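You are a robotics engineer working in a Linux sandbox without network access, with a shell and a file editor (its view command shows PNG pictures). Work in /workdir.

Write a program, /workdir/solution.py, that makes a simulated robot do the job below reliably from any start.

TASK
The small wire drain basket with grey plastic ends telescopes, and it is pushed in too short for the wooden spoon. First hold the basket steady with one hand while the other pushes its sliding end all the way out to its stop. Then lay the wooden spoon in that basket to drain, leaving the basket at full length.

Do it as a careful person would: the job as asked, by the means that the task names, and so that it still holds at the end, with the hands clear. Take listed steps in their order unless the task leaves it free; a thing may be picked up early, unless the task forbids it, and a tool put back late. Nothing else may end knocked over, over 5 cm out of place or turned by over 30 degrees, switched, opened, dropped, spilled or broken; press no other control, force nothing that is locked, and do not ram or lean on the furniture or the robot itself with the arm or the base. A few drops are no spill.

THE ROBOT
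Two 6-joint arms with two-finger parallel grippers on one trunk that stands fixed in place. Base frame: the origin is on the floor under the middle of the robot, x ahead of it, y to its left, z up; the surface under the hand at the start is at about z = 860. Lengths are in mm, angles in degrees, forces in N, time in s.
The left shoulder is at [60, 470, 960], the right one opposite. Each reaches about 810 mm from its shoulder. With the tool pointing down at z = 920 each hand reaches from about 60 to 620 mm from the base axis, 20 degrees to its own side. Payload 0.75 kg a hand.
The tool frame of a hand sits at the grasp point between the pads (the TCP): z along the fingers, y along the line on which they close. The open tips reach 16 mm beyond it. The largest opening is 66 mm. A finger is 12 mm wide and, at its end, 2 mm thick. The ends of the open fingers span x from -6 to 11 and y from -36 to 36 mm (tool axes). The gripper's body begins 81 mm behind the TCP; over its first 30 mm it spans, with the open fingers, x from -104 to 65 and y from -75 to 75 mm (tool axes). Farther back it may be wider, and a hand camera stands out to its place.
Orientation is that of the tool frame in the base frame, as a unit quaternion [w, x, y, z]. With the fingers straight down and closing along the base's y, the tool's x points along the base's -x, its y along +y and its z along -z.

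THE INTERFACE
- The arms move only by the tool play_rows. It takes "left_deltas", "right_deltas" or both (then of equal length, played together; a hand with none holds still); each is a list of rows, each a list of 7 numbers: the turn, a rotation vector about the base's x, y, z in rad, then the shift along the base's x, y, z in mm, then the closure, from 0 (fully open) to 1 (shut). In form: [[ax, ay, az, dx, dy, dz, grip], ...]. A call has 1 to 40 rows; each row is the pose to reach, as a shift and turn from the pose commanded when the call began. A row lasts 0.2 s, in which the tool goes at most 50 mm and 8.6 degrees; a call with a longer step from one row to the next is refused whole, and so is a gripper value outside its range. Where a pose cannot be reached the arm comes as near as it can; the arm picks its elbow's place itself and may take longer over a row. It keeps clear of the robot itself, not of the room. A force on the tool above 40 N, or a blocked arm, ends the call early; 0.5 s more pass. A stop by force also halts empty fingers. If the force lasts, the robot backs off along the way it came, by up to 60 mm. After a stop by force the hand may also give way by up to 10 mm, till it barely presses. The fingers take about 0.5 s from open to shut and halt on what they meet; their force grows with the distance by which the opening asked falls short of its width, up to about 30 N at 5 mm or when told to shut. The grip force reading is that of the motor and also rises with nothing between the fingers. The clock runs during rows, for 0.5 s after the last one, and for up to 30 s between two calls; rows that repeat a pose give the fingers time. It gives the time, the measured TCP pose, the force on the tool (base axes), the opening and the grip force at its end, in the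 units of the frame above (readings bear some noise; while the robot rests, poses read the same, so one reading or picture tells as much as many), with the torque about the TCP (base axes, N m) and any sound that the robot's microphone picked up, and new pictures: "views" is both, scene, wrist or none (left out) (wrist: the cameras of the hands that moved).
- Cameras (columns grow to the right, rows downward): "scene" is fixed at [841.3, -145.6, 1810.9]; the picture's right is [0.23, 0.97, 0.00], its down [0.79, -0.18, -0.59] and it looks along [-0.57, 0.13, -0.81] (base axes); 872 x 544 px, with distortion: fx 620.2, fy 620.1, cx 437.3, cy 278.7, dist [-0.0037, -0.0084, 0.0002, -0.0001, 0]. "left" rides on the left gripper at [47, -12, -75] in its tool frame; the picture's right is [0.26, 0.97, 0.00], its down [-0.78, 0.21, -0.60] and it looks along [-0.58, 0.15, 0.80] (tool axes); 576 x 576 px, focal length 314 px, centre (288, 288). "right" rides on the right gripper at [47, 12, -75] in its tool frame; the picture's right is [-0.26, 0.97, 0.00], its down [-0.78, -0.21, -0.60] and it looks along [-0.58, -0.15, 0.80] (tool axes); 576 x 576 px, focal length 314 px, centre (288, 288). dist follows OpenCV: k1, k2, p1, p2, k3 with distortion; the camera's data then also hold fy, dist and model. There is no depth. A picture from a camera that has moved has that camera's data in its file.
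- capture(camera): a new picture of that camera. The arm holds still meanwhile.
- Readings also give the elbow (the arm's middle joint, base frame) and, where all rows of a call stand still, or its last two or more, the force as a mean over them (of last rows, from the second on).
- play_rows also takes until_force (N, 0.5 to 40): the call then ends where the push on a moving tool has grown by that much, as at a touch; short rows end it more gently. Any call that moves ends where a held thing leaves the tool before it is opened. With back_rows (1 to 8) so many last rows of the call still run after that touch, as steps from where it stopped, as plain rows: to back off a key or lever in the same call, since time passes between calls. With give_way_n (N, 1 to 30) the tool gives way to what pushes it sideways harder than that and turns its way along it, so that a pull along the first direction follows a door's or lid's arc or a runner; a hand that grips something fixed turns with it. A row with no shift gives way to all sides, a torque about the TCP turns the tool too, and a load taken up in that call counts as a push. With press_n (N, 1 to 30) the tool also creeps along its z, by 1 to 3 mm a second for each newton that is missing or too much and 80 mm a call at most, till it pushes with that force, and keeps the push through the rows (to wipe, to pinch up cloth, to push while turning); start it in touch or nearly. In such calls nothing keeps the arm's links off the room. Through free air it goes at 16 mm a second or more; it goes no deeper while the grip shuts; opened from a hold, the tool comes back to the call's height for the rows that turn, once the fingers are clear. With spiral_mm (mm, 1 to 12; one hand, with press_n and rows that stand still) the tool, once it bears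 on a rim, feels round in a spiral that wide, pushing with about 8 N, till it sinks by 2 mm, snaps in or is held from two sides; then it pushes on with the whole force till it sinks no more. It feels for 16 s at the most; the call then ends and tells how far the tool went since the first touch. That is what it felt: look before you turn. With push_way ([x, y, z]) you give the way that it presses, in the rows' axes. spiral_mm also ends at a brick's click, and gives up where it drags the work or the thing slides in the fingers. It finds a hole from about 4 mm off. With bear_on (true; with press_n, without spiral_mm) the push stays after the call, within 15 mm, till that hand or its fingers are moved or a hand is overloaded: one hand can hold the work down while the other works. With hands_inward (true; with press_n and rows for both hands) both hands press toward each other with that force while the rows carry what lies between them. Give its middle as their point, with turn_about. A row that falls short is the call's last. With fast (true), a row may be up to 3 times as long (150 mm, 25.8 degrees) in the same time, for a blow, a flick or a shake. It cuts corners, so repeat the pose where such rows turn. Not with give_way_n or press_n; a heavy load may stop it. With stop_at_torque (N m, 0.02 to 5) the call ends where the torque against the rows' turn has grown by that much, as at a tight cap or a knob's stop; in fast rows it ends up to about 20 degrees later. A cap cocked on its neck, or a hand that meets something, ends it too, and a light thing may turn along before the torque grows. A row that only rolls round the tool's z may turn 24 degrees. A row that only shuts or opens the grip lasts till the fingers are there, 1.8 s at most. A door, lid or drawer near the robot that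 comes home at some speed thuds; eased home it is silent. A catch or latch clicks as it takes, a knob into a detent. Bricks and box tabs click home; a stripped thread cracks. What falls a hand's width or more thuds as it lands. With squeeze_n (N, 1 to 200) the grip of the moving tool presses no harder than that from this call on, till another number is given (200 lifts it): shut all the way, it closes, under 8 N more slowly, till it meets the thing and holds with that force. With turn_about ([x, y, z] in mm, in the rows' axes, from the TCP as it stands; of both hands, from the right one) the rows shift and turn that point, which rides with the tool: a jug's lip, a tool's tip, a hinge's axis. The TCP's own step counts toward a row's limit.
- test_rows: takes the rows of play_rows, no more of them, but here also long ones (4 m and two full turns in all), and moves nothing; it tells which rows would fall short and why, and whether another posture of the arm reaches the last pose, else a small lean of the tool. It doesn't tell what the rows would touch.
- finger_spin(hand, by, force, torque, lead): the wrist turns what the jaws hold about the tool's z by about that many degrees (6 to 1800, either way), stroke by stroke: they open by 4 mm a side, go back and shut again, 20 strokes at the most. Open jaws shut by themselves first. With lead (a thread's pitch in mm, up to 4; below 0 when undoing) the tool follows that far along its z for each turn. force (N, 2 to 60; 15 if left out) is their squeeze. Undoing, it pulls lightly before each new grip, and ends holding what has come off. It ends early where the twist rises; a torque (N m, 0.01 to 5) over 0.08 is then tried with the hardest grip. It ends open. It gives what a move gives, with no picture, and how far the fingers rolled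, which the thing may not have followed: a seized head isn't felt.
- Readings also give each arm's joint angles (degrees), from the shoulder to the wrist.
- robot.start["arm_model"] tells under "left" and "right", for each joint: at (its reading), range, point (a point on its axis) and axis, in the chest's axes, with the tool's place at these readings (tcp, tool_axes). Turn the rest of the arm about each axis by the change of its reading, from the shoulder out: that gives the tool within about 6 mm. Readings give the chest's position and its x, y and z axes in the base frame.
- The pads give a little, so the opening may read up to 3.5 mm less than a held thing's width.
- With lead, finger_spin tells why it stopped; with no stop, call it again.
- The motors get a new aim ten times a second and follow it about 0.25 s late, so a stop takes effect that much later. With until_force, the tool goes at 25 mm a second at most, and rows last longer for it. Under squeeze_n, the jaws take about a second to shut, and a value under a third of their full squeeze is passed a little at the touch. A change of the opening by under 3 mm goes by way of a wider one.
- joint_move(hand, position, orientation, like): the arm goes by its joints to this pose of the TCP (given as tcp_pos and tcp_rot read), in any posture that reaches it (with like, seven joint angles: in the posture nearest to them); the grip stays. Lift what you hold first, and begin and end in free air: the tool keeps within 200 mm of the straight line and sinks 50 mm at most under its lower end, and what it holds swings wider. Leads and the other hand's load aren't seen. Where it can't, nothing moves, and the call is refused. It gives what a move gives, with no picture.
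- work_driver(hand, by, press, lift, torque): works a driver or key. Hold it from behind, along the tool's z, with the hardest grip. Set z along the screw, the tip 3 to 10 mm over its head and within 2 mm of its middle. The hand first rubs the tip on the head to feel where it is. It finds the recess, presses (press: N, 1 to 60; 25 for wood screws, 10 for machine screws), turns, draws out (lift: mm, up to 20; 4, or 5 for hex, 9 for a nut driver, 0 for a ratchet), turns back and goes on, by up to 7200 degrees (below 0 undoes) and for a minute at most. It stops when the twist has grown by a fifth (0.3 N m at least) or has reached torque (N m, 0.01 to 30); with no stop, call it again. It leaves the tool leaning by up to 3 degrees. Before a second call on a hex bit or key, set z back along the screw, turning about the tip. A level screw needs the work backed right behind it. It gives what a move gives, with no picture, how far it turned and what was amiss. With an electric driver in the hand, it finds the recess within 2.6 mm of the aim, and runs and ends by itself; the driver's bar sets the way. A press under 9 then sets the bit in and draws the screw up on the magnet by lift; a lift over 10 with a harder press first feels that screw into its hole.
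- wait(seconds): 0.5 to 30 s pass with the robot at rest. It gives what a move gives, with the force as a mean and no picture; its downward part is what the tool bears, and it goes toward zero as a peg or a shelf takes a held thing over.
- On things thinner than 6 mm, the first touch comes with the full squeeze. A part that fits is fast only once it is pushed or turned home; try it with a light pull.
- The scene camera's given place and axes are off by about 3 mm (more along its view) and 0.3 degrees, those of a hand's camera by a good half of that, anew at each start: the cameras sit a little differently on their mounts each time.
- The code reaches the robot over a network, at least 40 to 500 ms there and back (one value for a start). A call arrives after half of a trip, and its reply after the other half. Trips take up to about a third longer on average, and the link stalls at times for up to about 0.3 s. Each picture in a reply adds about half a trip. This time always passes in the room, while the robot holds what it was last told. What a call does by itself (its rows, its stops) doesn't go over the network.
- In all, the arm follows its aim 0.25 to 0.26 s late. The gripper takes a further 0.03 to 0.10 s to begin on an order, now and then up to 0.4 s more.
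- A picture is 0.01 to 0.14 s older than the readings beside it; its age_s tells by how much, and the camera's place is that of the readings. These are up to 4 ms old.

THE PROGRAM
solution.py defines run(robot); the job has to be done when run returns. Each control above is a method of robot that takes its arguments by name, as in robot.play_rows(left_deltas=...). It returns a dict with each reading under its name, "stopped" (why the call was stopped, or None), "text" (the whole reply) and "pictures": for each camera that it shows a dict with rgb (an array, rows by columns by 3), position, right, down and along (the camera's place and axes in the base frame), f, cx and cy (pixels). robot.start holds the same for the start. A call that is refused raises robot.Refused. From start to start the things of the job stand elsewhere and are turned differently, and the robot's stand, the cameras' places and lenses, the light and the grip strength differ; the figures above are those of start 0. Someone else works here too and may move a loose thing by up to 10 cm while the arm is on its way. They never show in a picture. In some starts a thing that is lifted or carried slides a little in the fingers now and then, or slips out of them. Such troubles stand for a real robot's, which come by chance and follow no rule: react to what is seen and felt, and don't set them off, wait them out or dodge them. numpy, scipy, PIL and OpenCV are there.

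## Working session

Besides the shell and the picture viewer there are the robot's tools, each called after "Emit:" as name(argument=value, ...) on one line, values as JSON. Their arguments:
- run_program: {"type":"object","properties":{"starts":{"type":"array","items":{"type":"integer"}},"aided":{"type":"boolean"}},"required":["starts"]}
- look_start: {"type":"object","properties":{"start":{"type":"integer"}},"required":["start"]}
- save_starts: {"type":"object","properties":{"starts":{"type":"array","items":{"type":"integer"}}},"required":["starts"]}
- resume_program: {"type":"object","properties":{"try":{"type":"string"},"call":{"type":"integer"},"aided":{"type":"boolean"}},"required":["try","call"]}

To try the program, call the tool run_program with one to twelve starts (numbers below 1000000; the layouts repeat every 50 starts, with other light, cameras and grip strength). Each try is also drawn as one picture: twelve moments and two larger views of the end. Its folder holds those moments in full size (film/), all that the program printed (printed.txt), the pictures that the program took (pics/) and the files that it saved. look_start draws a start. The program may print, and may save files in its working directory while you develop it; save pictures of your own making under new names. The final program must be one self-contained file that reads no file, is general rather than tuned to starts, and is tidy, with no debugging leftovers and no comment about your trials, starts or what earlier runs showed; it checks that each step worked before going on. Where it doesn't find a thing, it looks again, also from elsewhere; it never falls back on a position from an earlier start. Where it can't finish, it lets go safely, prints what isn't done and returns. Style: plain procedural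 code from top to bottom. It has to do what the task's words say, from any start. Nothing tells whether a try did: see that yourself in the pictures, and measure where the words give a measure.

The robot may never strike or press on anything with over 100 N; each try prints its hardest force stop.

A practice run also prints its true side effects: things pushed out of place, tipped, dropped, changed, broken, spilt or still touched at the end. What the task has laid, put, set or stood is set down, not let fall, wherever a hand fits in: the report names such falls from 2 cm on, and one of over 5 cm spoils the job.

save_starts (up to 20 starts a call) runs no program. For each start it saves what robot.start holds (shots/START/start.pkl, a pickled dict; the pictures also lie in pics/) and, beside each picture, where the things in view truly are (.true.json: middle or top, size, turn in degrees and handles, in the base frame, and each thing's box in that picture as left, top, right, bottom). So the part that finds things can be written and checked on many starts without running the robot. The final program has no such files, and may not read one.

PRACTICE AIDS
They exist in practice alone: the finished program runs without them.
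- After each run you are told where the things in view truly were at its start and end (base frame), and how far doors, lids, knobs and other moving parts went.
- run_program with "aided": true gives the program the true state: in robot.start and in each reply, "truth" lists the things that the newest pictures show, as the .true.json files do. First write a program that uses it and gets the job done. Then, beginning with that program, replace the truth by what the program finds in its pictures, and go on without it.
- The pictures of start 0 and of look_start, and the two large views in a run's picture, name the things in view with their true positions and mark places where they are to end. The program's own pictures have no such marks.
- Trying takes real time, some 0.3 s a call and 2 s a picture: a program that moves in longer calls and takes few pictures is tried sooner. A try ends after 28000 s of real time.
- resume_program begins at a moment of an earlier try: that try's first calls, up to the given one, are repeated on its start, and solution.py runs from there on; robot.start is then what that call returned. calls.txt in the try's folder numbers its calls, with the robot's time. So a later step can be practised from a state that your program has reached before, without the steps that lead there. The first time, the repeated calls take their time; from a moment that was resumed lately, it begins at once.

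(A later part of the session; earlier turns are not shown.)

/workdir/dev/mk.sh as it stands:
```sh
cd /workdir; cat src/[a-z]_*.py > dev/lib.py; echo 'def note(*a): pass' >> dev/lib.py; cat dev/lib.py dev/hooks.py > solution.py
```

```bash
cd /workdir && cat src/e_plan2.py; cat dev/hooks.py
```

```text
# ---------------------------------------------------------------- planning the spoon's way

def spoon_points():
    return spoon_shape()["pieces"].reshape(-1, 3)


def spoon_grips():
    """Grips across the handle with the fingertips level with its underside, in the spoon's frame, and their costs."""
    u, tilt, side, spin = np.array(list(itertools.product(
        (-20, -5, 10, 25, 65, 105), np.arange(-36, 37, 6), (-12, 0, 12), (0, 180)))).T
    axes = turn("y", tilt) @ turn("x", side) @ turn("z", spin) @ DOWN
    tips = np.stack([u, np.zeros(len(u)), 7 * np.abs(np.sin(np.radians(tilt))) + np.abs(side) / 3], -1)
    grips = pose(tips - TIP * axes[..., 2], axes)
    return grips, ((u + 20) / 28) ** 2 + (tilt / 30) ** 2 + (side / 12) ** 2 + view_cost(grips)


def held_points(plan):
    """Points over the spoon in the frame of the hand that holds it."""
    return apply(np.linalg.inv(plan["grip"]), spoon_points())


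def gripper_gap(basket, tools, width):
    """The clearance between the basket and grippers at some poses, leaving out the fingers' ends."""
    fingers = finger_points(width)
    points = np.r_[body_points()[body_points()[:, 2] > -120], fingers[fingers[:, 2] < -10][::3]]
    return basket_gap(apply(np.linalg.inv(level_frame(basket)) @ tools, points), basket[3])


def reach_costs(rig, hand, frames):
    """For each of some frames of the spoon and each grip, the cost of reaching it and of standing over it."""
    tools = frames[:, None] @ spoon_grips()[0]
    arm = rig["arm"][hand]
    return np.maximum(strain(arm, tools), strain(arm, shifted(tools, [0, 0, HOVER]))) + shunned(rig, hand, tools)


def way_out(rig, plan, tool, basket):
    """A short shift along the counter that takes the gripped spoon away from the basket and from the counter's edge."""
    shifts = np.array(list(itertools.product((0, -15, 15, -30, 30, 45), (0, -15, 15, -30, 30), [0.0])))
    room = outside_basket(basket, apply(shifted(tool, shifts), held_points(plan)))
    if room[0] < -45:
        return shifts[0]
    depth = tool[0, 3] + shifts[:, 0] - rig["edge"]
    costs = (strain(rig["arm"][plan["hand"]], shifted(tool, shifts + [0, 0, LIFT])) + np.linalg.norm(shifts, axis=1) / 100
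             + (np.maximum(35 - room, 0) / 15) ** 2 + np.maximum(70 - depth, 0) / 20)
    return shifts[costs.argmin()]


def basket_beds(rig, hand, basket):
    """For each grip, the best pose of the spoon on the basket's floor, in the basket's frame, and its cost.

    The spoon hides the basket from a camera that looks along it.
    """
    middle = (FIXED_WALL + SLIDING_WALL + TRAVEL) / 2
    u, v, yaw, roll, way = np.array(list(itertools.product(
        np.arange(-24, 25, 12), np.arange(-24, 25, 12), np.arange(-18, 19, 6), np.arange(-16, 17, 8), (0, 180)))).T
    beds = pose(np.stack([middle + u, v, np.full(len(u), FLOOR)], -1), turn("z", way + yaw) @ turn("x", roll))
    points = apply(beds, spoon_points())
    fits = (shortfall(np.abs(points[..., 0] - middle).max(1), 135, 168)
            + shortfall(np.abs(points[..., 1]).max(1), 36, 68) + (roll / 16) ** 2)
    beds, fits = beds[fits < 100], fits[fits < 100]
    choices = []
    for grip in spoon_grips()[0]:
        tools = level_frame(basket) @ beds @ grip
        costs = fits + 2 * shortfall(grip[2, :3] @ CAMERA_AXIS, -0.52, -0.33) + strain(rig["arm"][hand], shifted(tools, [0, 0, CARRY - FLOOR]))
        some = np.argsort(costs)[:80]
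        costs = costs[some] + 2 * shortfall(gripper_gap(basket, tools[some], RELEASE_WIDTH), 24, 4)
        choices.append((beds[some[costs.argmin()]], costs.min()))
    return [np.array(column) for column in zip(*choices)]


def counter_spots(rig, spoon, basket):
    """Frames on the free strip of counter before the basket where the spoon could change hands, and their costs."""
    x, y, yaw = np.array(list(itertools.product(np.arange(20, 121, 25), np.arange(-240, 241, 30), np.arange(-45, 46, 15)))).T
    spots = pose(np.stack([rig["edge"] + x, y, np.full(len(x), TABLE)], -1), turn("z", np.copysign(90, wrap(spoon[2])) + yaw))
    points = apply(spots, spoon_points())
    costs = (2 * shortfall(outside_basket(basket, points), 80, 20) + shortfall(points[..., 0].min(1) - rig["edge"], 20, -12)
             + shortfall(points[..., 0].max(1), 400, 480) + ((y - spoon[1]) / 250) ** 2)
    return spots[costs < 100], costs[costs < 100]


def turn_costs(arm, starts, ends):
    return ((joints_for(arm, starts) - joints_for(arm, ends))[..., 5] / 160) ** 2


def plan_laying(rig, spoon, basket):
    """Choose a hand, its grip and opening at the spoon, and where it lays it. None where the arms can't do it.

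    The bed is in the basket's frame. While the basket is short, or where no one hand reaches
    both things well, the plan has a spot on the counter instead, from which the spoon can be taken on.
    """
    grips, grip_costs = spoon_grips()
    frame, long_basket = level_frame(spoon), extended(basket)
    spots, spot_costs = counter_spots(rig, spoon, long_basket)
    gaps = gripper_gap(basket, frame @ grips, NARROW_WIDTH)
    widths = np.clip(NARROW_WIDTH + 2 * (gaps - 14), NARROW_WIDTH, PICK_WIDTH)
    plans, relays, onward = [], {}, np.full(len(spots), np.inf)
    for hand in HANDS:
        arm = rig["arm"][hand]
        beds, bed_costs = basket_beds(rig, hand, long_basket)
        laid, bed_costs = level_frame(basket) @ beds @ grips, bed_costs + 10 * (grips[:, 0, 3] > 45)
        picks = (grip_costs + 3 * shortfall(gaps, 32, 4) + reach_costs(rig, hand, frame[None])[0]
                 + first_look_cost(rig, hand, frame @ grips))
        if basket[3] >= FULL:
            costs = picks + bed_costs + turn_costs(arm, frame @ grips, laid)
            k = costs.argmin()
            plans.append({"cost": costs[k], "hand": hand, "grip": grips[k], "width": widths[k], "bed": beds[k]})
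        if len(spots):
            there = reach_costs(rig, hand, spots)
            relays[hand] = picks + there + turn_costs(arm, frame @ grips, spots[:, None] @ grips)
            onward = np.minimum(onward, (there + grip_costs + bed_costs + turn_costs(arm, spots[:, None] @ grips, laid)).min(1))
    for hand in relays:
        costs = RELAY_COST * (1 + rig["relays"]) + relays[hand] + (spot_costs + onward)[:, None]
        i, k = np.unravel_index(costs.argmin(), costs.shape)
        plans.append({"cost": costs[i, k], "hand": hand, "grip": grips[k], "width": widths[k], "spot": spots[i]})
    return cheapest(plans)


# ======== development hooks
import pickle as _pk, time as _tm
np.set_printoptions(suppress=True, linewidth=200)
_F = open('debug.txt', 'w')
_print = print
def print(*a, **k): _print(*a, file=_F, flush=True, **k)
_spy = None
def _f(a):
    if isinstance(a, (np.ndarray, list)): return '[' + ' '.join(f'{x:.1f}' for x in a) + ']'
    return f'{a:.2f}' if isinstance(a, float) else str(a)
def note(*a):
    t = _spy.truth; x = ''
    if 'drain basket' in t and 'drain basket sliding end' in t and 'wooden spoon' in t:
        b, p = t['drain basket'], t['wooden spoon']
        x = f" | B{b['centre'][0]:.0f},{b['centre'][1]:.0f},{b['yaw']:.0f},{t['drain basket sliding end']['now']:.0f} S{p['centre'][0]:.0f},{p['centre'][1]:.0f},{p['centre'][2]:.0f},{p['yaw']:.0f},{p['tilt']}"
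    print(*map(_f, a), x if x != _spy.lastx else ''); _spy.lastx = x
    if a[0] in ('locate', '  again', 'find_basket', 'find_spoon'): _spy.notes.append((len(_spy.log) - 1, a))
class _Spy:
    lastx = ''; notes = []
    def __init__(s, r): s.r = r; s.start = r.start; s.Refused = r.Refused; s.n = 0; s.log = []; s.truth = {}; s.last = r.start; s.note(r.start)
    def note(s, o):
        for t in o.get('truth', []): s.truth[t['name'] + ('_top' if 'top' in t else '')] = t
    def __getattr__(s, k):
        f = getattr(s.r, k)
        def g(**kw):
            s.n += 1
            try: o = f(**kw)
            except s.Refused as e:
                print(f'  [{s.n}] {k} REFUSED', e); raise
            s.note(o)
            if 'left_tcp_pos' in o:
                s.last = o
                for h in ('left', 'right'):
                    if h + '_deltas' in kw or kw.get('hand') == h:
                        d = kw.get(h + '_deltas')
                        print(f"  [{s.n}] t={o['time']} {h[0]} n={len(d) if d else k} d={np.round(d[-1][3:6]).astype(int) if d else ''} pos={o[h+'_tcp_pos']} F={np.round(o[h+'_force']).astype(int)} w={o[h+'_grip_width']}", {a: b for a, b in kw.items() if not a.endswith('deltas')} or '', o['stopped'] or '')
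                extra = [l for l in o['text'].split('\n') if not l.startswith(('time', 'left_', 'right_', 'chest')) and 'joints allow' not in l and 'stops so far' not in l]
                if extra: print('      TEXT', ' / '.join(extra)[:300])
            for c, p in o.get('pictures', {}).items():
                s.log.append((s.n, c, {a: b for a, b in p.items()}, {a: b for a, b in s.last.items() if a.startswith(('left_', 'right_', 'time'))}, dict(s.truth)))
            return o
        return g
_run = run
def run(robot):
    global _spy
    spy = _spy = _Spy(robot)
    try: _run(spy)
    finally:
        for e in spy.log: e[2]['rgb'] = cv2.imencode('.png', e[2]['rgb'])[1] if not _SLIM else None
        _pk.dump(spy.log, open('log.pkl', 'wb')); _pk.dump(spy.notes, open('notes.pkl', 'wb'))
_SLIM = False
```

```bash
cd /workdir && cat src/f_job.py; sh dev/mk.sh
```

```text
# ---------------------------------------------------------------- looking and approaching

def withdraw(rig, hand):
    """Draw a hand back and up, square to the line on which its fingers close, then open it and park it."""
    for _ in range(4):
        tool = tool_pose(rig, hand)
        way = [0, 0, 1] - tool[2, 1] * tool[:3, 1] - tool[:3, 2]
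        if tool[2, 3] < TABLE + 120:
            slide_to(rig, hand, shifted(tool, (TABLE + 135 - tool[2, 3]) * way / way[2]), 12)
    if rig["closure"][hand] > 0:
        set_opening(rig, hand, OPEN_WIDTH)
    for _ in range(2):
        if miss(rig, hand, rig["parking"][hand]) > 25:
            travel(rig, hand, rig["parking"][hand])


def view_from_above(rig, point):
    """A hand camera's view from over a point of the counter, or None where no arm can give one."""
    plan = lookout(rig, point)
    if plan is None:
        return None
    travel(rig, plan["hand"], plan["tool"])
    view = look(rig, plan["hand"])
    withdraw(rig, plan["hand"])
    return view


def views_of_counter(rig, points):
    """The scene camera's view and then, while more are asked for, a hand camera's from over each of some points."""
    yield look(rig, "scene")
    for point in points:
        view = view_from_above(rig, point)
        if view is not None:
            yield view


def find_basket(rig, last):
    """The basket's place and slide, or None. The last place only tells which end is which."""
    for view in views_of_counter(rig, ([450, 150], [450, -100], [300, 50])):
        for slides in ([0.0] if last is None else [last[3]], [0.0, 55.0, TRAVEL]):
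            place, match = search_basket(view, slides, last)
            note('find_basket', place, match)
            if match > LEAST_MATCH:
                return np.r_[place[:3], np.clip(place[3], 0, TRAVEL), 0, 0, 0]
    return None


def find_spoon(rig, basket):
    """The spoon's place, on the counter or in the basket, or None.

    An unsure sighting is looked at from straight above. A hand camera's sighting counts for
    less the farther aside it lies.
    """
    place, match = search_spoon(look(rig, "scene"))
    note('find_spoon', place, match)
    points, looked_at = [middle_of(basket)[:2], [300, -150], [300, 150]], []
    while match <= SURE_MATCH and points and len(looked_at) < 6:
        unchecked = match > FAINT_MATCH and all(np.linalg.norm(place[:2] - point) > 50 for point in looked_at)
        looked_at.append(place[:2] if unchecked else points.pop(0))
        view = view_from_above(rig, looked_at[-1])
        if view is not None:
            found, quality = search_spoon(view)
            note('find_spoon', found, quality)
            quality -= min(np.linalg.norm(found[:2] - looked_at[-1]) / 600, 0.3)
            if quality > match:
                place, match = found, quality
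    if match < LEAST_MATCH:
        return None
    return np.r_[place[:3], 0, FLOOR * lies_in(place, basket), 0, 0]


def locate(view, shape_of, place, free_slide=False):
    """Where a hand camera's view shows a thing that is expected at a place, or None.

    A faint match, as of a thing that is mostly hidden, counts only where it bears out the expected place.
    """
    if view is None:
        return None
    found, match = best_fit(view, shape_of, [place], free_slide)
    note('locate', 'h', shape_of.__name__, found, match)
    if match < GOOD_MATCH or np.linalg.norm((found - place)[:2]) > 20:
        nearby = guesses(view, shape_of, place, 130, np.arange(-40, 41, 5.0), 4)
        found, match = best_fit(view, shape_of, [place, *nearby], free_slide)
        note('  again', found, match)
    return found if match > (FAINT_MATCH if np.linalg.norm((found - place)[:2]) < 12 else LEAST_MATCH) else None


def measured_again(rig, basket):
    """The basket's place with the slide that a hand camera shows from above."""
    seen = locate(view_from_above(rig, middle_of(basket)), basket_shape, basket, free_slide=True)
    return basket if seen is None else np.r_[basket[:3], np.clip(seen[3], 0, TRAVEL), basket[4:]]


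def survey(rig, basket, lying):
    """Look down on the counter beyond the sliding end. Gives points of what stands there, other than some given ones."""
    view = view_from_above(rig, apply(level_frame(basket), [[SLIDING_EDGE + basket[3] + 20, 0, 0]])[0])
    seen = locate(view, basket_shape, basket)
    points = np.zeros((0, 3)) if seen is None else apply(level_frame(basket), things_beyond(view, seen))
    return points[(points[:, 0] > CLEAR_FRONT) & (clearance_map(lying)[map_cells(points)] > 30)]


def approach(rig, hand, shape_of, place, stations):
    """Take a hand to some poses in a thing's frame, looking for the thing at each and centring on it.

    Gives the thing's place as this hand sees it, or None where it is lost or has been moved.
    """
    planned, stations = place, list(stations)
    for _ in range(len(stations) + 3):
        if not travel(rig, hand, target(place, stations[0])):
            return None
        place = locate(look(rig, hand), shape_of, place)
        if place is None or abs(wrap(place[2] - planned[2])) > 15 or np.linalg.norm((place - planned)[:2]) > 45:
            return None
        error = miss(rig, hand, target(place, stations[0]))
        if len(stations) == 1 and error < 22:
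            return place if error < 7 or settle_at(rig, hand, target(place, stations[0]), 5.0) else None
        if len(stations) > 1 and error < 30:
            stations.pop(0)
    return None


def touch_down(rig, hand, goal):
    """Lower a hand in small steps until it is held up by what lies below, then ease its push. True where that is near a pose."""
    settle_at(rig, hand, shifted(goal, [0, 0, 16]), step=8)
    stalls = 0
    for _ in range(14):
        height = tool_pose(rig, hand)[2, 3] - goal[2, 3]
        if height > 40:
            return False
        stopped = slide_to(rig, hand, shifted(goal, [0, 0, height - 4]), 3)
        note('  touch', (tool_pose(rig, hand) - goal)[:3, 3], rig["reading"][hand + "_force"])
        stalls = stalls + 1 if tool_pose(rig, hand)[2, 3] - goal[2, 3] > height - 1.8 else 0
        if stopped and height < 20:
            return True
        if stalls > (height > 8):
            send(rig, hand, np.eye(4), [shifted(np.eye(4), [0, 0, 2 + 4 * stalls])])
            return True
    return False


# ---------------------------------------------------------------- extending the basket

def take_hold(rig, plan, basket):
    """Grip the rim of the fixed end and slide the basket to its spot, if that is elsewhere. True where that worked."""
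    hand, grip = plan["holder"], plan["grip"]
    place = approach(rig, hand, basket_shape, basket, [backed_off(grip, height) for height in (FIRST_LOOK, 65, 38)])
    if place is None or not settle_at(rig, hand, target(place, grip), step=8):
        return False
    set_opening(rig, hand, 0, squeeze_n=25)
    rig["handled"] = True
    note('held', opening(rig, hand))
    if not 18 < opening(rig, hand) < 54:
        return False
    if plan["spot"] is basket:
        return True
    move = level_frame(plan["spot"]) @ np.linalg.inv(level_frame(basket))
    shift = (move @ level_frame(basket) @ grip - level_frame(basket) @ grip)[:3, 3]
    tool = tool_pose(rig, hand)
    return settle_at(rig, hand, pose(tool[:3, 3] + shift, move[:3, :3] @ tool[:3, :3]), step=4)


def push_out(rig, plan, place):
    """Push the sliding end from inside till the hands stop moving apart.

    Gives True where they did so near the full length, False where they did so short of it and
    None where they met nothing. The surest sign of the stop is that the holding hand is dragged
    along. A stop on force is the weakest, since the joints' friction can set it off.
    """
    holder, hand = plan["holder"], OTHER[plan["holder"]]
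    along, touch, held = level_frame(place)[:3, 0], target(place, plan["touch"]), tool_pose(rig, holder)
    way = TRAVEL - place[3]

    def advance(which, start):
        return (tool_pose(rig, which) - start)[:3, 3] @ along

    for share in (0.4, 1.0):
        slide_to(rig, hand, shifted(touch, share * (way - 10) * along), 6)
    stalls, at_stop = 0, None
    for _ in range(16):
        pushed, dragged = advance(hand, touch), advance(holder, held)
        stopped = slide_to(rig, hand, shifted(touch, (pushed + 6) * along), 3)
        spread, drag = advance(hand, touch) - advance(holder, held), advance(holder, held) - dragged
        note('  push', spread - way, spread - (pushed - dragged), advance(holder, held))
        if spread > pushed - dragged + 2.5:
            stalls = 0
        else:
            stalls += 2 if drag > 1.5 and way > 30 else 0.5 if stopped else 1
        if stalls >= (1.5 if spread > way - 14 else 4):
            at_stop = bool(spread > way - 14)
        if at_stop is not None or spread > way + 30:
            break
    slide_to(rig, hand, shifted(tool_pose(rig, hand), [0, 0, 8] - 20 * along), 6)
    note('  backed', advance(holder, held))
    return at_stop


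def extend_basket(rig, plan, basket):
    """Hold the basket with one hand while the other pushes its end out, or only shift it where that is the plan.

    Gives what the push felt, or None where there was none.
    """
    note('extend', plan['holder'], plan['cost'], plan.get('width', 'sh'), (plan['spot'] - basket)[:3])
    holder, hand, at_stop = plan["holder"], OTHER[plan["holder"]], None
    if not take_hold(rig, plan, basket):
        rig["failed"][holder].append((level_frame(basket) @ plan["grip"], FAILURE_COST))
    elif "touch" in plan:
        before = shifted(plan["touch"], [-RUN_UP, 0, 0])
        place = approach(rig, hand, basket_shape, plan["spot"], [backed_off(before, height) for height in (FIRST_LOOK, 65)])
        if place is not None:
            set_opening(rig, hand, plan["width"])
            if settle_at(rig, hand, target(place, before), step=8):
                at_stop = push_out(rig, plan, place)
        if not at_stop:
            rig["failed"][hand].append((level_frame(plan["spot"]) @ plan["touch"], FAILURE_COST))
    withdraw(rig, hand)
    set_opening(rig, holder, OPEN_WIDTH)
    withdraw(rig, holder)
    return at_stop


# ---------------------------------------------------------------- moving the spoon

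def holds_spoon(rig, hand):
    return SPOON_WIDTHS[0] < opening(rig, hand) < SPOON_WIDTHS[1]


def grip_spoon(rig, plan, spoon):
    """Set the fingertips down on both sides of the handle and shut them. True where they have it.

    In the basket the tips may sink between the rods and shut on those, and are then raised a little.
    """
    hand, grip = plan["hand"], plan["grip"]
    set_opening(rig, hand, plan["width"], squeeze_n=200)
    place = approach(rig, hand, spoon_shape, spoon, [backed_off(grip, height) for height in (FIRST_LOOK, HOVER, 40)])
    if place is None or not touch_down(rig, hand, target(place, grip)):
        return False
    set_opening(rig, hand, 0)
    for _ in range(3):
        if opening(rig, hand) > SPOON_WIDTHS[1]:
            note('rods', opening(rig, hand))
            set_opening(rig, hand, PICK_WIDTH)
            slide_to(rig, hand, shifted(tool_pose(rig, hand), [0, 0, 5]), 3)
            set_opening(rig, hand, 0)
    note('gripped', opening(rig, hand))
    return holds_spoon(rig, hand)


def carry(rig, plan, basket, goal):
    """Carry the spoon to a pose of the hand. True where it arrived in the hand."""
    hand = plan["hand"]
    for _ in range(3):
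        if not holds_spoon(rig, hand):
            return False
        if not play(rig, hand, level_route(rig["arm"][hand], tool_pose(rig, hand), goal, held_points(plan), basket)):
            return settle_at(rig, hand, goal, 5.0) and holds_spoon(rig, hand)
    return False


def lay_in_basket(rig, plan, basket):
    """Lower the held spoon until it rests on the basket's floor. True where it does."""
    hand, local = plan["hand"], plan["bed"] @ plan["grip"]
    stations = [shifted(local, [0, 0, height]) for height in (CARRY - FLOOR, 50)]
    if not carry(rig, plan, basket, target(basket, stations[0])):
        return False
    place = approach(rig, hand, basket_shape, basket, stations)
    return place is not None and holds_spoon(rig, hand) and touch_down(rig, hand, target(place, local)) and holds_spoon(rig, hand)


def lay_on_counter(rig, plan, basket, tool):
    return carry(rig, plan, basket, shifted(tool, [0, 0, LIFT])) and touch_down(rig, plan["hand"], tool)


def move_spoon(rig, plan, spoon, basket):
    """Take the spoon to its bed or its spot. True where it was set down there.

    If it is still held when a step fails, it is laid back where it was.
    """
    hand, laid, blame = plan["hand"], False, FAILURE_COST
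    note('move', hand, plan['cost'], 'bed' in plan, plan['grip'][:3, 3], plan['grip'][:3, 2], plan['width'], plan.get('bed', plan.get('spot'))[:3, 3])
    if grip_spoon(rig, plan, spoon):
        picked_at = tool_pose(rig, hand)
        slide_to(rig, hand, shifted(picked_at, way_out(rig, plan, picked_at, basket) + [0, 0, LIFT]), 10)
        note('lifted', opening(rig, hand))
        laid = lay_in_basket(rig, plan, basket) if "bed" in plan else lay_on_counter(rig, plan, basket, plan["spot"] @ plan["grip"])
        if not holds_spoon(rig, hand):
            blame = SLIP_COST
        elif not laid:
            lay_on_counter(rig, plan, basket, picked_at)
    if not laid:
        rig["failed"][hand].append((level_frame(spoon) @ plan["grip"], blame))
    rig["relays"] = rig["relays"] + 1 if laid and "spot" in plan else 0
    set_opening(rig, hand, RELEASE_WIDTH)
    note('released', laid)
    withdraw(rig, hand)
    return laid


# ---------------------------------------------------------------- the job

def points_on_counter(spoon, basket):
    """Points over the spoon where it lies outside the basket, else none."""
    if spoon is None or lies_in(spoon, basket):
        return np.zeros((0, 3))
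    return apply(level_frame(spoon), spoon_points())


def work_at_length(rig, basket, spoon, homes, blocked):
    """Clear the sliding end's way and extend the basket. Gives whether anything could be planned, and what the push felt.

    After a push that ended short, something is taken to stand against the sliding end.
    """
    lying = points_on_counter(spoon, basket)
    if basket[3] < FULL and outside_basket(extended(basket), lying) < 12:
        plan = plan_laying(rig, spoon, basket)
        if plan is not None:
            move_spoon(rig, plan, spoon, basket)
            return True, None
    if blocked:
        rig["things"] = np.r_[rig["things"], apply(level_frame(basket), [[SLIDING_EDGE + basket[3], v, 0] for v in (-60, 0, 60)])]
    else:
        rig["things"] = survey(rig, basket, lying)
    rig["clearance"], obstacles = clearance_map(rig["things"]), np.r_[rig["things"], lying]
    note('room', float(outside_basket(extended(basket), obstacles)))
    plan = plan_extension(rig, basket, homes, obstacles)
    if plan is None:
        return False, None
    note('room then', float(outside_basket(extended(plan['spot']), obstacles)), displacement(plan['spot'], homes))
    return True, extend_basket(rig, plan, basket)


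def put_back(rig, basket, spoon, homes):
    """Slide the basket back toward a home if the work has taken it too far off. True where that was tried."""
    if displacement(basket, homes) <= TOLERATED_SHARE:
        return False
    plan = plan_return(rig, basket, homes, np.r_[rig["things"], points_on_counter(spoon, basket)])
    if plan is not None:
        extend_basket(rig, plan, basket)
    return plan is not None


def do_job(rig):
    """Look, do the next step that is due, and look again. Gives what is left undone and why, or None."""
    basket, homes, felt = None, [], None
    stops_felt, returns, laid = 0, 0, False
    due = both_steps = "extending the basket and laying the spoon in it"
    for hand in HANDS:
        withdraw(rig, hand)
    for _ in range(ROUNDS):
        last, basket = basket, find_basket(rig, basket)
        if basket is None:
            return f"{due}. The basket was not found."
        if last is None or not rig["handled"] and 0.5 < displacement(basket, [last]) < 2.5:
            homes.append(basket)
        note('displaced', displacement(basket, homes), len(homes))
        pushed, felt, rig["handled"] = felt is not None, None, False
        if stops_felt and (pushed or basket[3] < FULL):
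            basket = measured_again(rig, basket)
        if stops_felt and basket[3] >= FULL - 1.5 * (stops_felt - 1):
            due, basket = "laying the spoon in the basket", extended(basket)
        else:
            due = both_steps
        spoon = find_spoon(rig, basket)
        if last is None and spoon is not None:
            rig["edge"] = apply(level_frame(spoon), spoon_points())[:, 0].min()
        if due == both_steps:
            planned, felt = work_at_length(rig, basket, spoon, homes, pushed and basket[3] < FULL)
            if not planned:
                return f"{due}. The basket is out of reach."
            if felt:
                stops_felt, basket = stops_felt + 1, extended(basket)
        elif returns < 3 and put_back(rig, basket, spoon, homes):
            returns += 1
        elif spoon is None:
            return f"{due}. The spoon was not found."
        elif laid and lies_in(spoon, basket):
            return "putting the basket back in its place." if displacement(basket, homes) > 1 else None
        else:
            plan = plan_laying(rig, spoon, basket)
            if plan is None:
                return f"{due}. The spoon lies where neither hand can take it."
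            laid = move_spoon(rig, plan, spoon, basket) and "bed" in plan
    return f"{due}. All attempts are used up."


def run(robot):
    arms = {hand: arm_geometry(robot.start, hand) for hand in HANDS}
    eye = np.array(robot.start["pictures"]["scene"]["position"])
    rig = {"robot": robot, "reading": robot.start, "arm": arms, "parking": {hand: parking_pose(arms[hand], eye) for hand in HANDS},
           "senses": {hand: np.ones(6) for hand in HANDS}, "closure": {hand: 0.0 for hand in HANDS},
           "failed": {hand: [] for hand in HANDS}, "handled": False, "relays": 0, "edge": CLEAR_FRONT,
           "things": np.zeros((0, 3)), "clearance": clearance_map(np.zeros((0, 3)))}
    undone = do_job(rig)
    print("Done." if undone is None else "Not done: " + undone)
```

Emit:
run_program(starts=[283,287,270,208,202,224,302,319,326,327,329,338], aided=true)

```text
start 283: the program ran to its end; ended at 223 s after 91 calls; force stops 0; side effects: none; picture: runs/029_start283/film.png
truly, at the start (base frame, mm): drain basket middle [454.0, 230.0, 900.0], turned -91.0 degrees; drain basket sliding end middle [452.0, 131.0, 894.0], slid to -0.0 (shut 0.0, open 110.0); wooden spoon middle [276.0, -114.0, 869.0], turned -90.0 degrees; drain basket top [453.0, 188.0, 871.0], turned -91.0 degrees; toaster browning dial middle [602.0, -60.0, 898.0], turned to 100.0 degrees (shut 0.0, open 250.0); toaster cancel button middle [605.0, 0.0, 898.0], slid to -0.0 (shut 0.0, open 2.0)
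truly, at the end (base frame, mm): drain basket middle [451.0, 229.0, 900.0], turned -92.0 degrees; drain basket sliding end middle [445.0, 20.0, 894.0], slid to 110.0 (shut 0.0, open 110.0); wooden spoon middle [460.0, 132.0, 878.0], turned -81.0 degrees; drain basket top [450.0, 187.0, 871.0], turned -92.0 degrees; small plate middle [547.0, -400.0, 876.0], turned -160.0 degrees; small plate middle [548.0, -400.0, 870.0], turned 180.0 degrees; slice of bread middle [580.0, 466.0, 873.0]; bread plate middle [580.0, 465.0, 870.0], turned 180.0 degrees
truly, parts that move: drain basket sliding end slides from 0 (shut) to 110 (open) mm: -0 at the start, -0.1 to 110 on the way, 110 at the end; toaster browning dial turns from 0 (shut) to 250 (open) degrees: 100 at the start, 100 to 100 on the way, 100 at the end; toaster cancel button slides from 0 (shut) to 2 (open) mm: -0 at the start, -0 to -0 on the way, -0 at the end; toaster lever slides from 0 (shut) to 76 (open) mm: -0 at the start, -0 to -0 on the way, -0 at the end; tea drawer slides from 0 (shut) to 420 (open) mm: 0 at the start, 0 to 0 on the way, 0 at the end

start 287: the program ran to its end; ended at 447 s after 126 calls; force stops 0; side effects: none; picture: runs/029_start287/film.png
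truly, at the start (base frame, mm): drain basket middle [493.0, 120.0, 900.0], turned 179.0 degrees; drain basket sliding end middle [394.0, 122.0, 894.0], slid to -0.0 (shut 0.0, open 110.0); wooden spoon middle [291.0, -167.0, 869.0], turned -67.0 degrees; drain basket top [451.0, 121.0, 871.0], turned 179.0 degrees; small plate middle [547.0, -450.0, 876.0], turned -160.0 degrees; small plate middle [548.0, -450.0, 870.0], turned 180.0 degrees; slice of bread middle [580.0, 416.0, 873.0]; bread plate middle [580.0, 415.0, 870.0], turned 180.0 degrees
truly, at the end (base frame, mm): drain basket middle [500.0, 117.0, 900.0], turned 180.0 degrees; drain basket sliding end middle [291.0, 118.0, 894.0], slid to 110.0 (shut 0.0, open 110.0); wooden spoon middle [401.0, 113.0, 876.0], turned 0.0 degrees; drain basket top [458.0, 117.0, 871.0], turned 180.0 degrees; dishcloth middle [534.0, 581.0, 863.0]; slice of bread middle [580.0, 416.0, 873.0]; bread plate middle [580.0, 415.0, 870.0], turned 180.0 degrees
truly, parts that move: drain basket sliding end slides from 0 (shut) to 110 (open) mm: -0 at the start, -0 to 110 on the way, 110 at the end; toaster browning dial turns from 0 (shut) to 250 (open) degrees: 100 at the start, 100 to 100 on the way, 100 at the end; toaster cancel button slides from 0 (shut) to 2 (open) mm: -0 at the start, -0 to -0 on the way, -0 at the end; toaster lever slides from 0 (shut) to 76 (open) mm: -0 at the start, -0 to -0 on the way, -0 at the end; tea drawer slides from 0 (shut) to 420 (open) mm: 0 at the start, 0 to 0 on the way, 0 at the end

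start 270: the program ran to its end; ended at 242 s after 94 calls; force stops 0; side effects: none; picture: runs/029_start270/film.png
truly, at the start (base frame, mm): drain basket middle [489.0, 90.0, 900.0], turned 102.0 degrees; drain basket sliding end middle [468.0, 186.0, 894.0], slid to -0.0 (shut 0.0, open 110.0); wooden spoon middle [285.0, -116.0, 869.0], turned -95.0 degrees; drain basket top [480.0, 131.0, 871.0], turned 102.0 degrees; small plate middle [597.0, -400.0, 876.0], turned -160.0 degrees; slice of bread middle [630.0, 466.0, 873.0]; small plate middle [598.0, -400.0, 870.0], turned 180.0 degrees; bread plate middle [630.0, 465.0, 870.0], turned 180.0 degrees
truly, at the end (base frame, mm): drain basket middle [488.0, 93.0, 900.0], turned 102.0 degrees; drain basket sliding end middle [446.0, 298.0, 894.0], slid to 110.0 (shut 0.0, open 110.0); wooden spoon middle [465.0, 184.0, 876.0], turned -79.0 degrees; drain basket top [479.0, 134.0, 871.0], turned 102.0 degrees; small plate middle [597.0, -400.0, 876.0], turned -160.0 degrees; small plate middle [598.0, -400.0, 870.0], turned 180.0 degrees; slice of bread middle [630.0, 466.0, 873.0]; dishcloth middle [584.0, 631.0, 863.0]; bread plate middle [630.0, 465.0, 870.0], turned 180.0 degrees
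truly, parts that move: drain basket sliding end slides from 0 (shut) to 110 (open) mm: -0 at the start, -0.3 to 110 on the way, 110 at the end; toaster cancel button slides from 0 (shut) to 2 (open) mm: -0 at the start, -0 to -0 on the way, -0 at the end; toaster lever slides from 0 (shut) to 76 (open) mm: -0 at the start, -0 to -0 on the way, -0 at the end; toaster browning dial turns from 0 (shut) to 250 (open) degrees: 100 at the start, 100 to 100 on the way, 100 at the end

start 208: the program ran to its end; ended at 389 s after 129 calls; force stops 0; side effects: drain basket was pushed out of place; picture: runs/029_start208/film.png
truly, at the start (base frame, mm): drain basket middle [491.0, 225.0, 900.0], turned 13.0 degrees; drain basket sliding end middle [587.0, 247.0, 894.0], slid to -0.0 (shut 0.0, open 110.0); wooden spoon middle [296.0, -61.0, 869.0], turned -99.0 degrees; drain basket top [532.0, 234.0, 871.0], turned 13.0 degrees; small plate middle [597.0, -350.0, 876.0], turned -160.0 degrees; small plate middle [598.0, -350.0, 870.0], turned 180.0 degrees
truly, at the end (base frame, mm): drain basket middle [398.0, 261.0, 900.0], turned 7.0 degrees; drain basket sliding end middle [606.0, 286.0, 894.0], slid to 110.0 (shut 0.0, open 110.0); wooden spoon middle [500.0, 265.0, 877.0], turned 8.0 degrees; drain basket top [440.0, 266.0, 871.0], turned 7.0 degrees; slice of bread middle [630.0, 516.0, 873.0]; bread plate middle [630.0, 515.0, 870.0], turned 180.0 degrees; dishcloth middle [584.0, 681.0, 863.0]
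truly, parts that move: drain basket sliding end slides from 0 (shut) to 110 (open) mm: -0 at the start, -0 to 110 on the way, 110 at the end; toaster lever slides from 0 (shut) to 76 (open) mm: -0 at the start, -0 to -0 on the way, -0 at the end; toaster cancel button slides from 0 (shut) to 2 (open) mm: -0 at the start, -0 to -0 on the way, -0 at the end; toaster browning dial turns from 0 (shut) to 250 (open) degrees: 100 at the start, 100 to 100 on the way, 100 at the end; tea drawer slides from 0 (shut) to 420 (open) mm: 0 at the start, 0 to 0 on the way, 0 at the end

start 202: the program ran to its end; ended at 495 s after 179 calls; force stops 0; side effects: drain basket was pushed out of place; picture: runs/029_start202/film.png
truly, at the start (base frame, mm): drain basket middle [421.0, 67.0, 900.0], turned 2.0 degrees; drain basket sliding end middle [520.0, 70.0, 894.0], slid to -0.0 (shut 0.0, open 110.0); wooden spoon middle [295.0, -188.0, 869.0], turned -90.0 degrees; drain basket top [463.0, 68.0, 871.0], turned 2.0 degrees; toaster cancel button middle [605.0, -100.0, 898.0], slid to -0.0 (shut 0.0, open 2.0); toaster browning dial middle [601.0, -160.0, 898.0], turned to 100.0 degrees (shut 0.0, open 250.0)
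truly, at the end (base frame, mm): drain basket middle [394.0, 137.0, 900.0], turned 8.0 degrees; drain basket sliding end middle [601.0, 165.0, 894.0], slid to 110.0 (shut 0.0, open 110.0); wooden spoon middle [494.0, 144.0, 877.0], turned 8.0 degrees; drain basket top [436.0, 142.0, 871.0], turned 8.0 degrees; dishcloth middle [534.0, 530.0, 863.0]; small plate middle [547.0, -500.0, 876.0], turned -160.0 degrees; small plate middle [548.0, -500.0, 870.0], turned 180.0 degrees; slice of bread middle [580.0, 366.0, 873.0]; bread plate middle [580.0, 365.0, 870.0], turned 180.0 degrees
truly, parts that move: drain basket sliding end slides from 0 (shut) to 110 (open) mm: -0 at the start, -0 to 110 on the way, 110 at the end; toaster cancel button slides from 0 (shut) to 2 (open) mm: -0 at the start, -0 to -0 on the way, -0 at the end; toaster browning dial turns from 0 (shut) to 250 (open) degrees: 100 at the start, 100 to 100 on the way, 100 at the end; toaster lever slides from 0 (shut) to 76 (open) mm: -0 at the start, -0 to -0 on the way, -0 at the end

start 224: the program ran to its end; ended at 469 s after 168 calls; force stops 0; side effects: drain basket was pushed out of place; picture: runs/029_start224/film.png
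truly, at the start (base frame, mm): drain basket middle [378.0, 224.0, 900.0], turned -28.0 degrees; drain basket sliding end middle [466.0, 177.0, 894.0], slid to -0.0 (shut 0.0, open 110.0); wooden spoon middle [274.0, -185.0, 869.0], turned -74.0 degrees; drain basket top [415.0, 204.0, 871.0], turned -28.0 degrees; small plate middle [547.0, -350.0, 876.0], turned -160.0 degrees; small plate middle [548.0, -350.0, 870.0], turned 180.0 degrees
truly, at the end (base frame, mm): drain basket middle [330.0, 271.0, 900.0], turned -56.0 degrees; drain basket sliding end middle [446.0, 98.0, 894.0], slid to 109.7 (shut 0.0, open 110.0); wooden spoon middle [381.0, 183.0, 877.0], turned -56.0 degrees; drain basket top [353.0, 236.0, 871.0], turned -56.0 degrees; small plate middle [547.0, -350.0, 876.0], turned -160.0 degrees; small plate middle [548.0, -350.0, 870.0], turned 180.0 degrees; slice of bread middle [580.0, 516.0, 873.0]; bread plate middle [580.0, 515.0, 870.0], turned 180.0 degrees
truly, parts that move: drain basket sliding end slides from 0 (shut) to 110 (open) mm: -0 at the start, -0.3 to 110 on the way, 109.7 at the end; toaster lever slides from 0 (shut) to 76 (open) mm: -0 at the start, -0 to -0 on the way, -0 at the end; toaster cancel button slides from 0 (shut) to 2 (open) mm: -0 at the start, -0 to -0 on the way, -0 at the end; toaster browning dial turns from 0 (shut) to 250 (open) degrees: 100 at the start, 100 to 100 on the way, 100 at the end; tea drawer slides from 0 (shut) to 420 (open) mm: 0 at the start, 0 to 0 on the way, 0 at the end

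start 302: the program ran to its end; ended at 357 s after 109 calls; force stops 2, the hardest at 40 N; side effects: none; picture: runs/029_start302/film.png
truly, at the start (base frame, mm): drain basket middle [421.0, 67.0, 900.0], turned 2.0 degrees; drain basket sliding end middle [520.0, 70.0, 894.0], slid to -0.0 (shut 0.0, open 110.0); wooden spoon middle [295.0, -188.0, 869.0], turned -90.0 degrees; drain basket top [463.0, 68.0, 871.0], turned 2.0 degrees; toaster cancel button middle [605.0, -100.0, 898.0], slid to -0.0 (shut 0.0, open 2.0); toaster browning dial middle [602.0, -160.0, 898.0], turned to 100.0 degrees (shut 0.0, open 250.0); slice of bread middle [580.0, 366.0, 873.0]; bread plate middle [580.0, 365.0, 870.0], turned 180.0 degrees
truly, at the end (base frame, mm): drain basket middle [420.0, 70.0, 900.0], turned 18.0 degrees; drain basket sliding end middle [618.0, 134.0, 894.0], slid to 109.2 (shut 0.0, open 110.0); wooden spoon middle [510.0, 100.0, 877.0], turned 10.0 degrees; drain basket top [460.0, 83.0, 871.0], turned 18.0 degrees; small plate middle [547.0, -500.0, 876.0], turned -160.0 degrees; small plate middle [548.0, -500.0, 870.0], turned 180.0 degrees
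truly, parts that move: drain basket sliding end slides from 0 (shut) to 110 (open) mm: -0 at the start, -0.3 to 109.3 on the way, 109.2 at the end; toaster cancel button slides from 0 (shut) to 2 (open) mm: -0 at the start, -0 to -0 on the way, -0 at the end; toaster browning dial turns from 0 (shut) to 250 (open) degrees: 100 at the start, 100 to 100 on the way, 100 at the end; toaster lever slides from 0 (shut) to 76 (open) mm: -0 at the start, -0 to -0 on the way, -0 at the end; tea drawer slides from 0 (shut) to 420 (open) mm: 0 at the start, 0 to 0 on the way, 0 at the end

start 319: the program ran to its end; ended at 559 s after 221 calls; force stops 2, the hardest at 40 N; side effects: none; picture: runs/029_start319/film.png
truly, at the start (base frame, mm): drain basket middle [411.0, 96.0, 900.0], turned -32.0 degrees; drain basket sliding end middle [495.0, 43.0, 894.0], slid to -0.0 (shut 0.0, open 110.0); wooden spoon middle [285.0, -213.0, 869.0], turned -44.0 degrees; drain basket top [447.0, 73.0, 871.0], turned -32.0 degrees; toaster cancel button middle [605.0, -100.0, 898.0], slid to -0.0 (shut 0.0, open 2.0); toaster browning dial middle [602.0, -160.0, 898.0], turned to 100.0 degrees (shut 0.0, open 250.0)
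truly, at the end (base frame, mm): drain basket middle [366.0, 91.0, 900.0], turned -8.0 degrees; drain basket sliding end middle [573.0, 63.0, 894.0], slid to 110.0 (shut 0.0, open 110.0); wooden spoon middle [463.0, 69.0, 877.0], turned -7.0 degrees; drain basket top [408.0, 85.0, 871.0], turned -8.0 degrees; small plate middle [547.0, -500.0, 876.0], turned -160.0 degrees; small plate middle [548.0, -500.0, 870.0], turned 180.0 degrees
truly, parts that move: drain basket sliding end slides from 0 (shut) to 110 (open) mm: -0 at the start, -0.2 to 110 on the way, 110 at the end; toaster cancel button slides from 0 (shut) to 2 (open) mm: -0 at the start, -0 to -0 on the way, -0 at the end; toaster browning dial turns from 0 (shut) to 250 (open) degrees: 100 at the start, 100 to 100 on the way, 100 at the end; toaster lever slides from 0 (shut) to 76 (open) mm: -0 at the start, -0 to -0 on the way, -0 at the end; tea drawer slides from 0 (shut) to 420 (open) mm: 0 at the start, 0 to 0 on the way, 0 at the end

start 326: the program ran to its end; ended at 370 s after 146 calls; force stops 0; side effects: none; picture: runs/029_start326/film.png
truly, at the start (base frame, mm): drain basket middle [476.0, 100.0, 900.0], turned 128.0 degrees; drain basket sliding end middle [415.0, 179.0, 894.0], slid to -0.0 (shut 0.0, open 110.0); wooden spoon middle [333.0, -238.0, 869.0], turned -102.0 degrees; drain basket top [450.0, 134.0, 871.0], turned 128.0 degrees; small plate middle [597.0, -450.0, 876.0], turned -160.0 degrees; small plate middle [598.0, -450.0, 870.0], turned 180.0 degrees
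truly, at the end (base frame, mm): drain basket middle [506.0, 152.0, 900.0], turned 139.0 degrees; drain basket sliding end middle [348.0, 288.0, 894.0], slid to 110.0 (shut 0.0, open 110.0); wooden spoon middle [432.0, 211.0, 876.0], turned -40.0 degrees; drain basket top [474.0, 180.0, 871.0], turned 139.0 degrees; dishcloth middle [584.0, 581.0, 863.0]; slice of bread middle [630.0, 416.0, 873.0]; small plate middle [597.0, -450.0, 876.0], turned -160.0 degrees; bread plate middle [630.0, 415.0, 870.0], turned 180.0 degrees; small plate middle [598.0, -450.0, 870.0], turned 180.0 degrees
truly, parts that move: drain basket sliding end slides from 0 (shut) to 110 (open) mm: -0 at the start, -1 to 110 on the way, 110 at the end; toaster cancel button slides from 0 (shut) to 2 (open) mm: -0 at the start, -0 to -0 on the way, -0 at the end; toaster browning dial turns from 0 (shut) to 250 (open) degrees: 100 at the start, 100 to 100 on the way, 100 at the end; toaster lever slides from 0 (shut) to 76 (open) mm: -0 at the start, -0 to -0 on the way, -0 at the end; tea drawer slides from 0 (shut) to 420 (open) mm: 0 at the start, 0 to 0 on the way, 0 at the end

start 327: the program ran to its end; ended at 623 s after 271 calls; force stops 0; side effects: drain basket was pushed out of place; picture: runs/029_start327/film.png
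truly, at the start (base frame, mm): drain basket middle [453.0, 118.0, 900.0], turned 8.0 degrees; drain basket sliding end middle [551.0, 133.0, 894.0], slid to -0.0 (shut 0.0, open 110.0); wooden spoon middle [297.0, -238.0, 869.0], turned -83.0 degrees; drain basket top [495.0, 125.0, 871.0], turned 8.0 degrees; toaster browning dial middle [602.0, -110.0, 898.0], turned to 100.0 degrees (shut 0.0, open 250.0); toaster cancel button middle [605.0, -50.0, 898.0], slid to -0.0 (shut 0.0, open 2.0); slice of bread middle [580.0, 416.0, 873.0]; bread plate middle [580.0, 415.0, 870.0], turned 180.0 degrees
truly, at the end (base frame, mm): drain basket middle [510.0, 120.0, 900.0], turned 31.0 degrees; drain basket sliding end middle [689.0, 228.0, 894.0], slid to 109.6 (shut 0.0, open 110.0); wooden spoon middle [589.0, 163.0, 877.0], turned 19.0 degrees; drain basket top [546.0, 142.0, 871.0], turned 31.0 degrees; small plate middle [547.0, -450.0, 876.0], turned -160.0 degrees; small plate middle [548.0, -450.0, 870.0], turned 180.0 degrees; dishcloth middle [534.0, 581.0, 863.0]; slice of bread middle [580.0, 416.0, 873.0]; bread plate middle [580.0, 415.0, 870.0], turned 180.0 degrees
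truly, parts that move: drain basket sliding end slides from 0 (shut) to 110 (open) mm: -0 at the start, -0.4 to 110 on the way, 109.6 at the end; toaster browning dial turns from 0 (shut) to 250 (open) degrees: 100 at the start, 100 to 100 on the way, 100 at the end; toaster cancel button slides from 0 (shut) to 2 (open) mm: -0 at the start, -0 to -0 on the way, -0 at the end; toaster lever slides from 0 (shut) to 76 (open) mm: -0 at the start, -0 to -0 on the way, -0 at the end; tea drawer slides from 0 (shut) to 420 (open) mm: 0 at the start, 0 to 0 on the way, 0 at the end

start 329: the program ran to its end; ended at 480 s after 178 calls; force stops 2, the hardest at 40 N; side effects: none; picture: runs/029_start329/film.png
truly, at the start (base frame, mm): drain basket middle [494.0, 147.0, 900.0], turned 20.0 degrees; drain basket sliding end middle [587.0, 181.0, 894.0], slid to -0.0 (shut 0.0, open 110.0); wooden spoon middle [339.0, -199.0, 869.0], turned -61.0 degrees; drain basket top [534.0, 162.0, 871.0], turned 20.0 degrees; toaster browning dial middle [652.0, -60.0, 898.0], turned to 100.0 degrees (shut 0.0, open 250.0); toaster cancel button middle [655.0, 0.0, 898.0], slid to -0.0 (shut 0.0, open 2.0)
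truly, at the end (base frame, mm): drain basket middle [482.0, 140.0, 900.0], turned 24.0 degrees; drain basket sliding end middle [673.0, 226.0, 894.0], slid to 109.9 (shut 0.0, open 110.0); wooden spoon middle [567.0, 178.0, 877.0], turned 16.0 degrees; drain basket top [521.0, 158.0, 871.0], turned 24.0 degrees; small plate middle [597.0, -400.0, 876.0], turned -160.0 degrees; small plate middle [598.0, -400.0, 870.0], turned 180.0 degrees
truly, parts that move: drain basket sliding end slides from 0 (shut) to 110 (open) mm: -0 at the start, -0.1 to 110 on the way, 109.9 at the end; toaster browning dial turns from 0 (shut) to 250 (open) degrees: 100 at the start, 100 to 100 on the way, 100 at the end; toaster cancel button slides from 0 (shut) to 2 (open) mm: -0 at the start, -0 to -0 on the way, -0 at the end; toaster lever slides from 0 (shut) to 76 (open) mm: -0 at the start, -0 to -0 on the way, -0 at the end; tea drawer slides from 0 (shut) to 420 (open) mm: 0 at the start, 0 to 0 on the way, 0 at the end

start 338: the program ran to its end; ended at 427 s after 136 calls; force stops 0; side effects: none; picture: runs/029_start338/film.png
truly, at the start (base frame, mm): drain basket middle [508.0, -103.0, 900.0], turned 70.0 degrees; drain basket sliding end middle [542.0, -10.0, 894.0], slid to -0.0 (shut 0.0, open 110.0); wooden spoon middle [326.0, -164.0, 869.0], turned -90.0 degrees; drain basket top [523.0, -64.0, 871.0], turned 70.0 degrees; toaster browning dial middle [651.0, -110.0, 898.0], turned to 100.0 degrees (shut 0.0, open 250.0)
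truly, at the end (base frame, mm): drain basket middle [502.0, -101.0, 900.0], turned 70.0 degrees; drain basket sliding end middle [573.0, 96.0, 894.0], slid to 110.0 (shut 0.0, open 110.0); wooden spoon middle [529.0, -22.0, 876.0], turned -108.0 degrees; drain basket top [517.0, -61.0, 871.0], turned 70.0 degrees; small plate middle [597.0, -450.0, 876.0], turned -160.0 degrees; small plate middle [598.0, -450.0, 870.0], turned 180.0 degrees; slice of bread middle [630.0, 416.0, 873.0]; bread plate middle [630.0, 415.0, 870.0], turned 180.0 degrees
truly, parts that move: drain basket sliding end slides from 0 (shut) to 110 (open) mm: -0 at the start, -0.2 to 110 on the way, 110 at the end; toaster browning dial turns from 0 (shut) to 250 (open) degrees: 100 at the start, 100 to 100 on the way, 100 at the end; toaster lever slides from 0 (shut) to 76 (open) mm: -0 at the start, -0 to -0 on the way, -0 at the end; tea drawer slides from 0 (shut) to 420 (open) mm: 0 at the start, 0 to 0 on the way, 0 at the end; toaster cancel button slides from 0 (shut) to 2 (open) mm: -0 at the start, -0 to -0 on the way, -0 at the end
```

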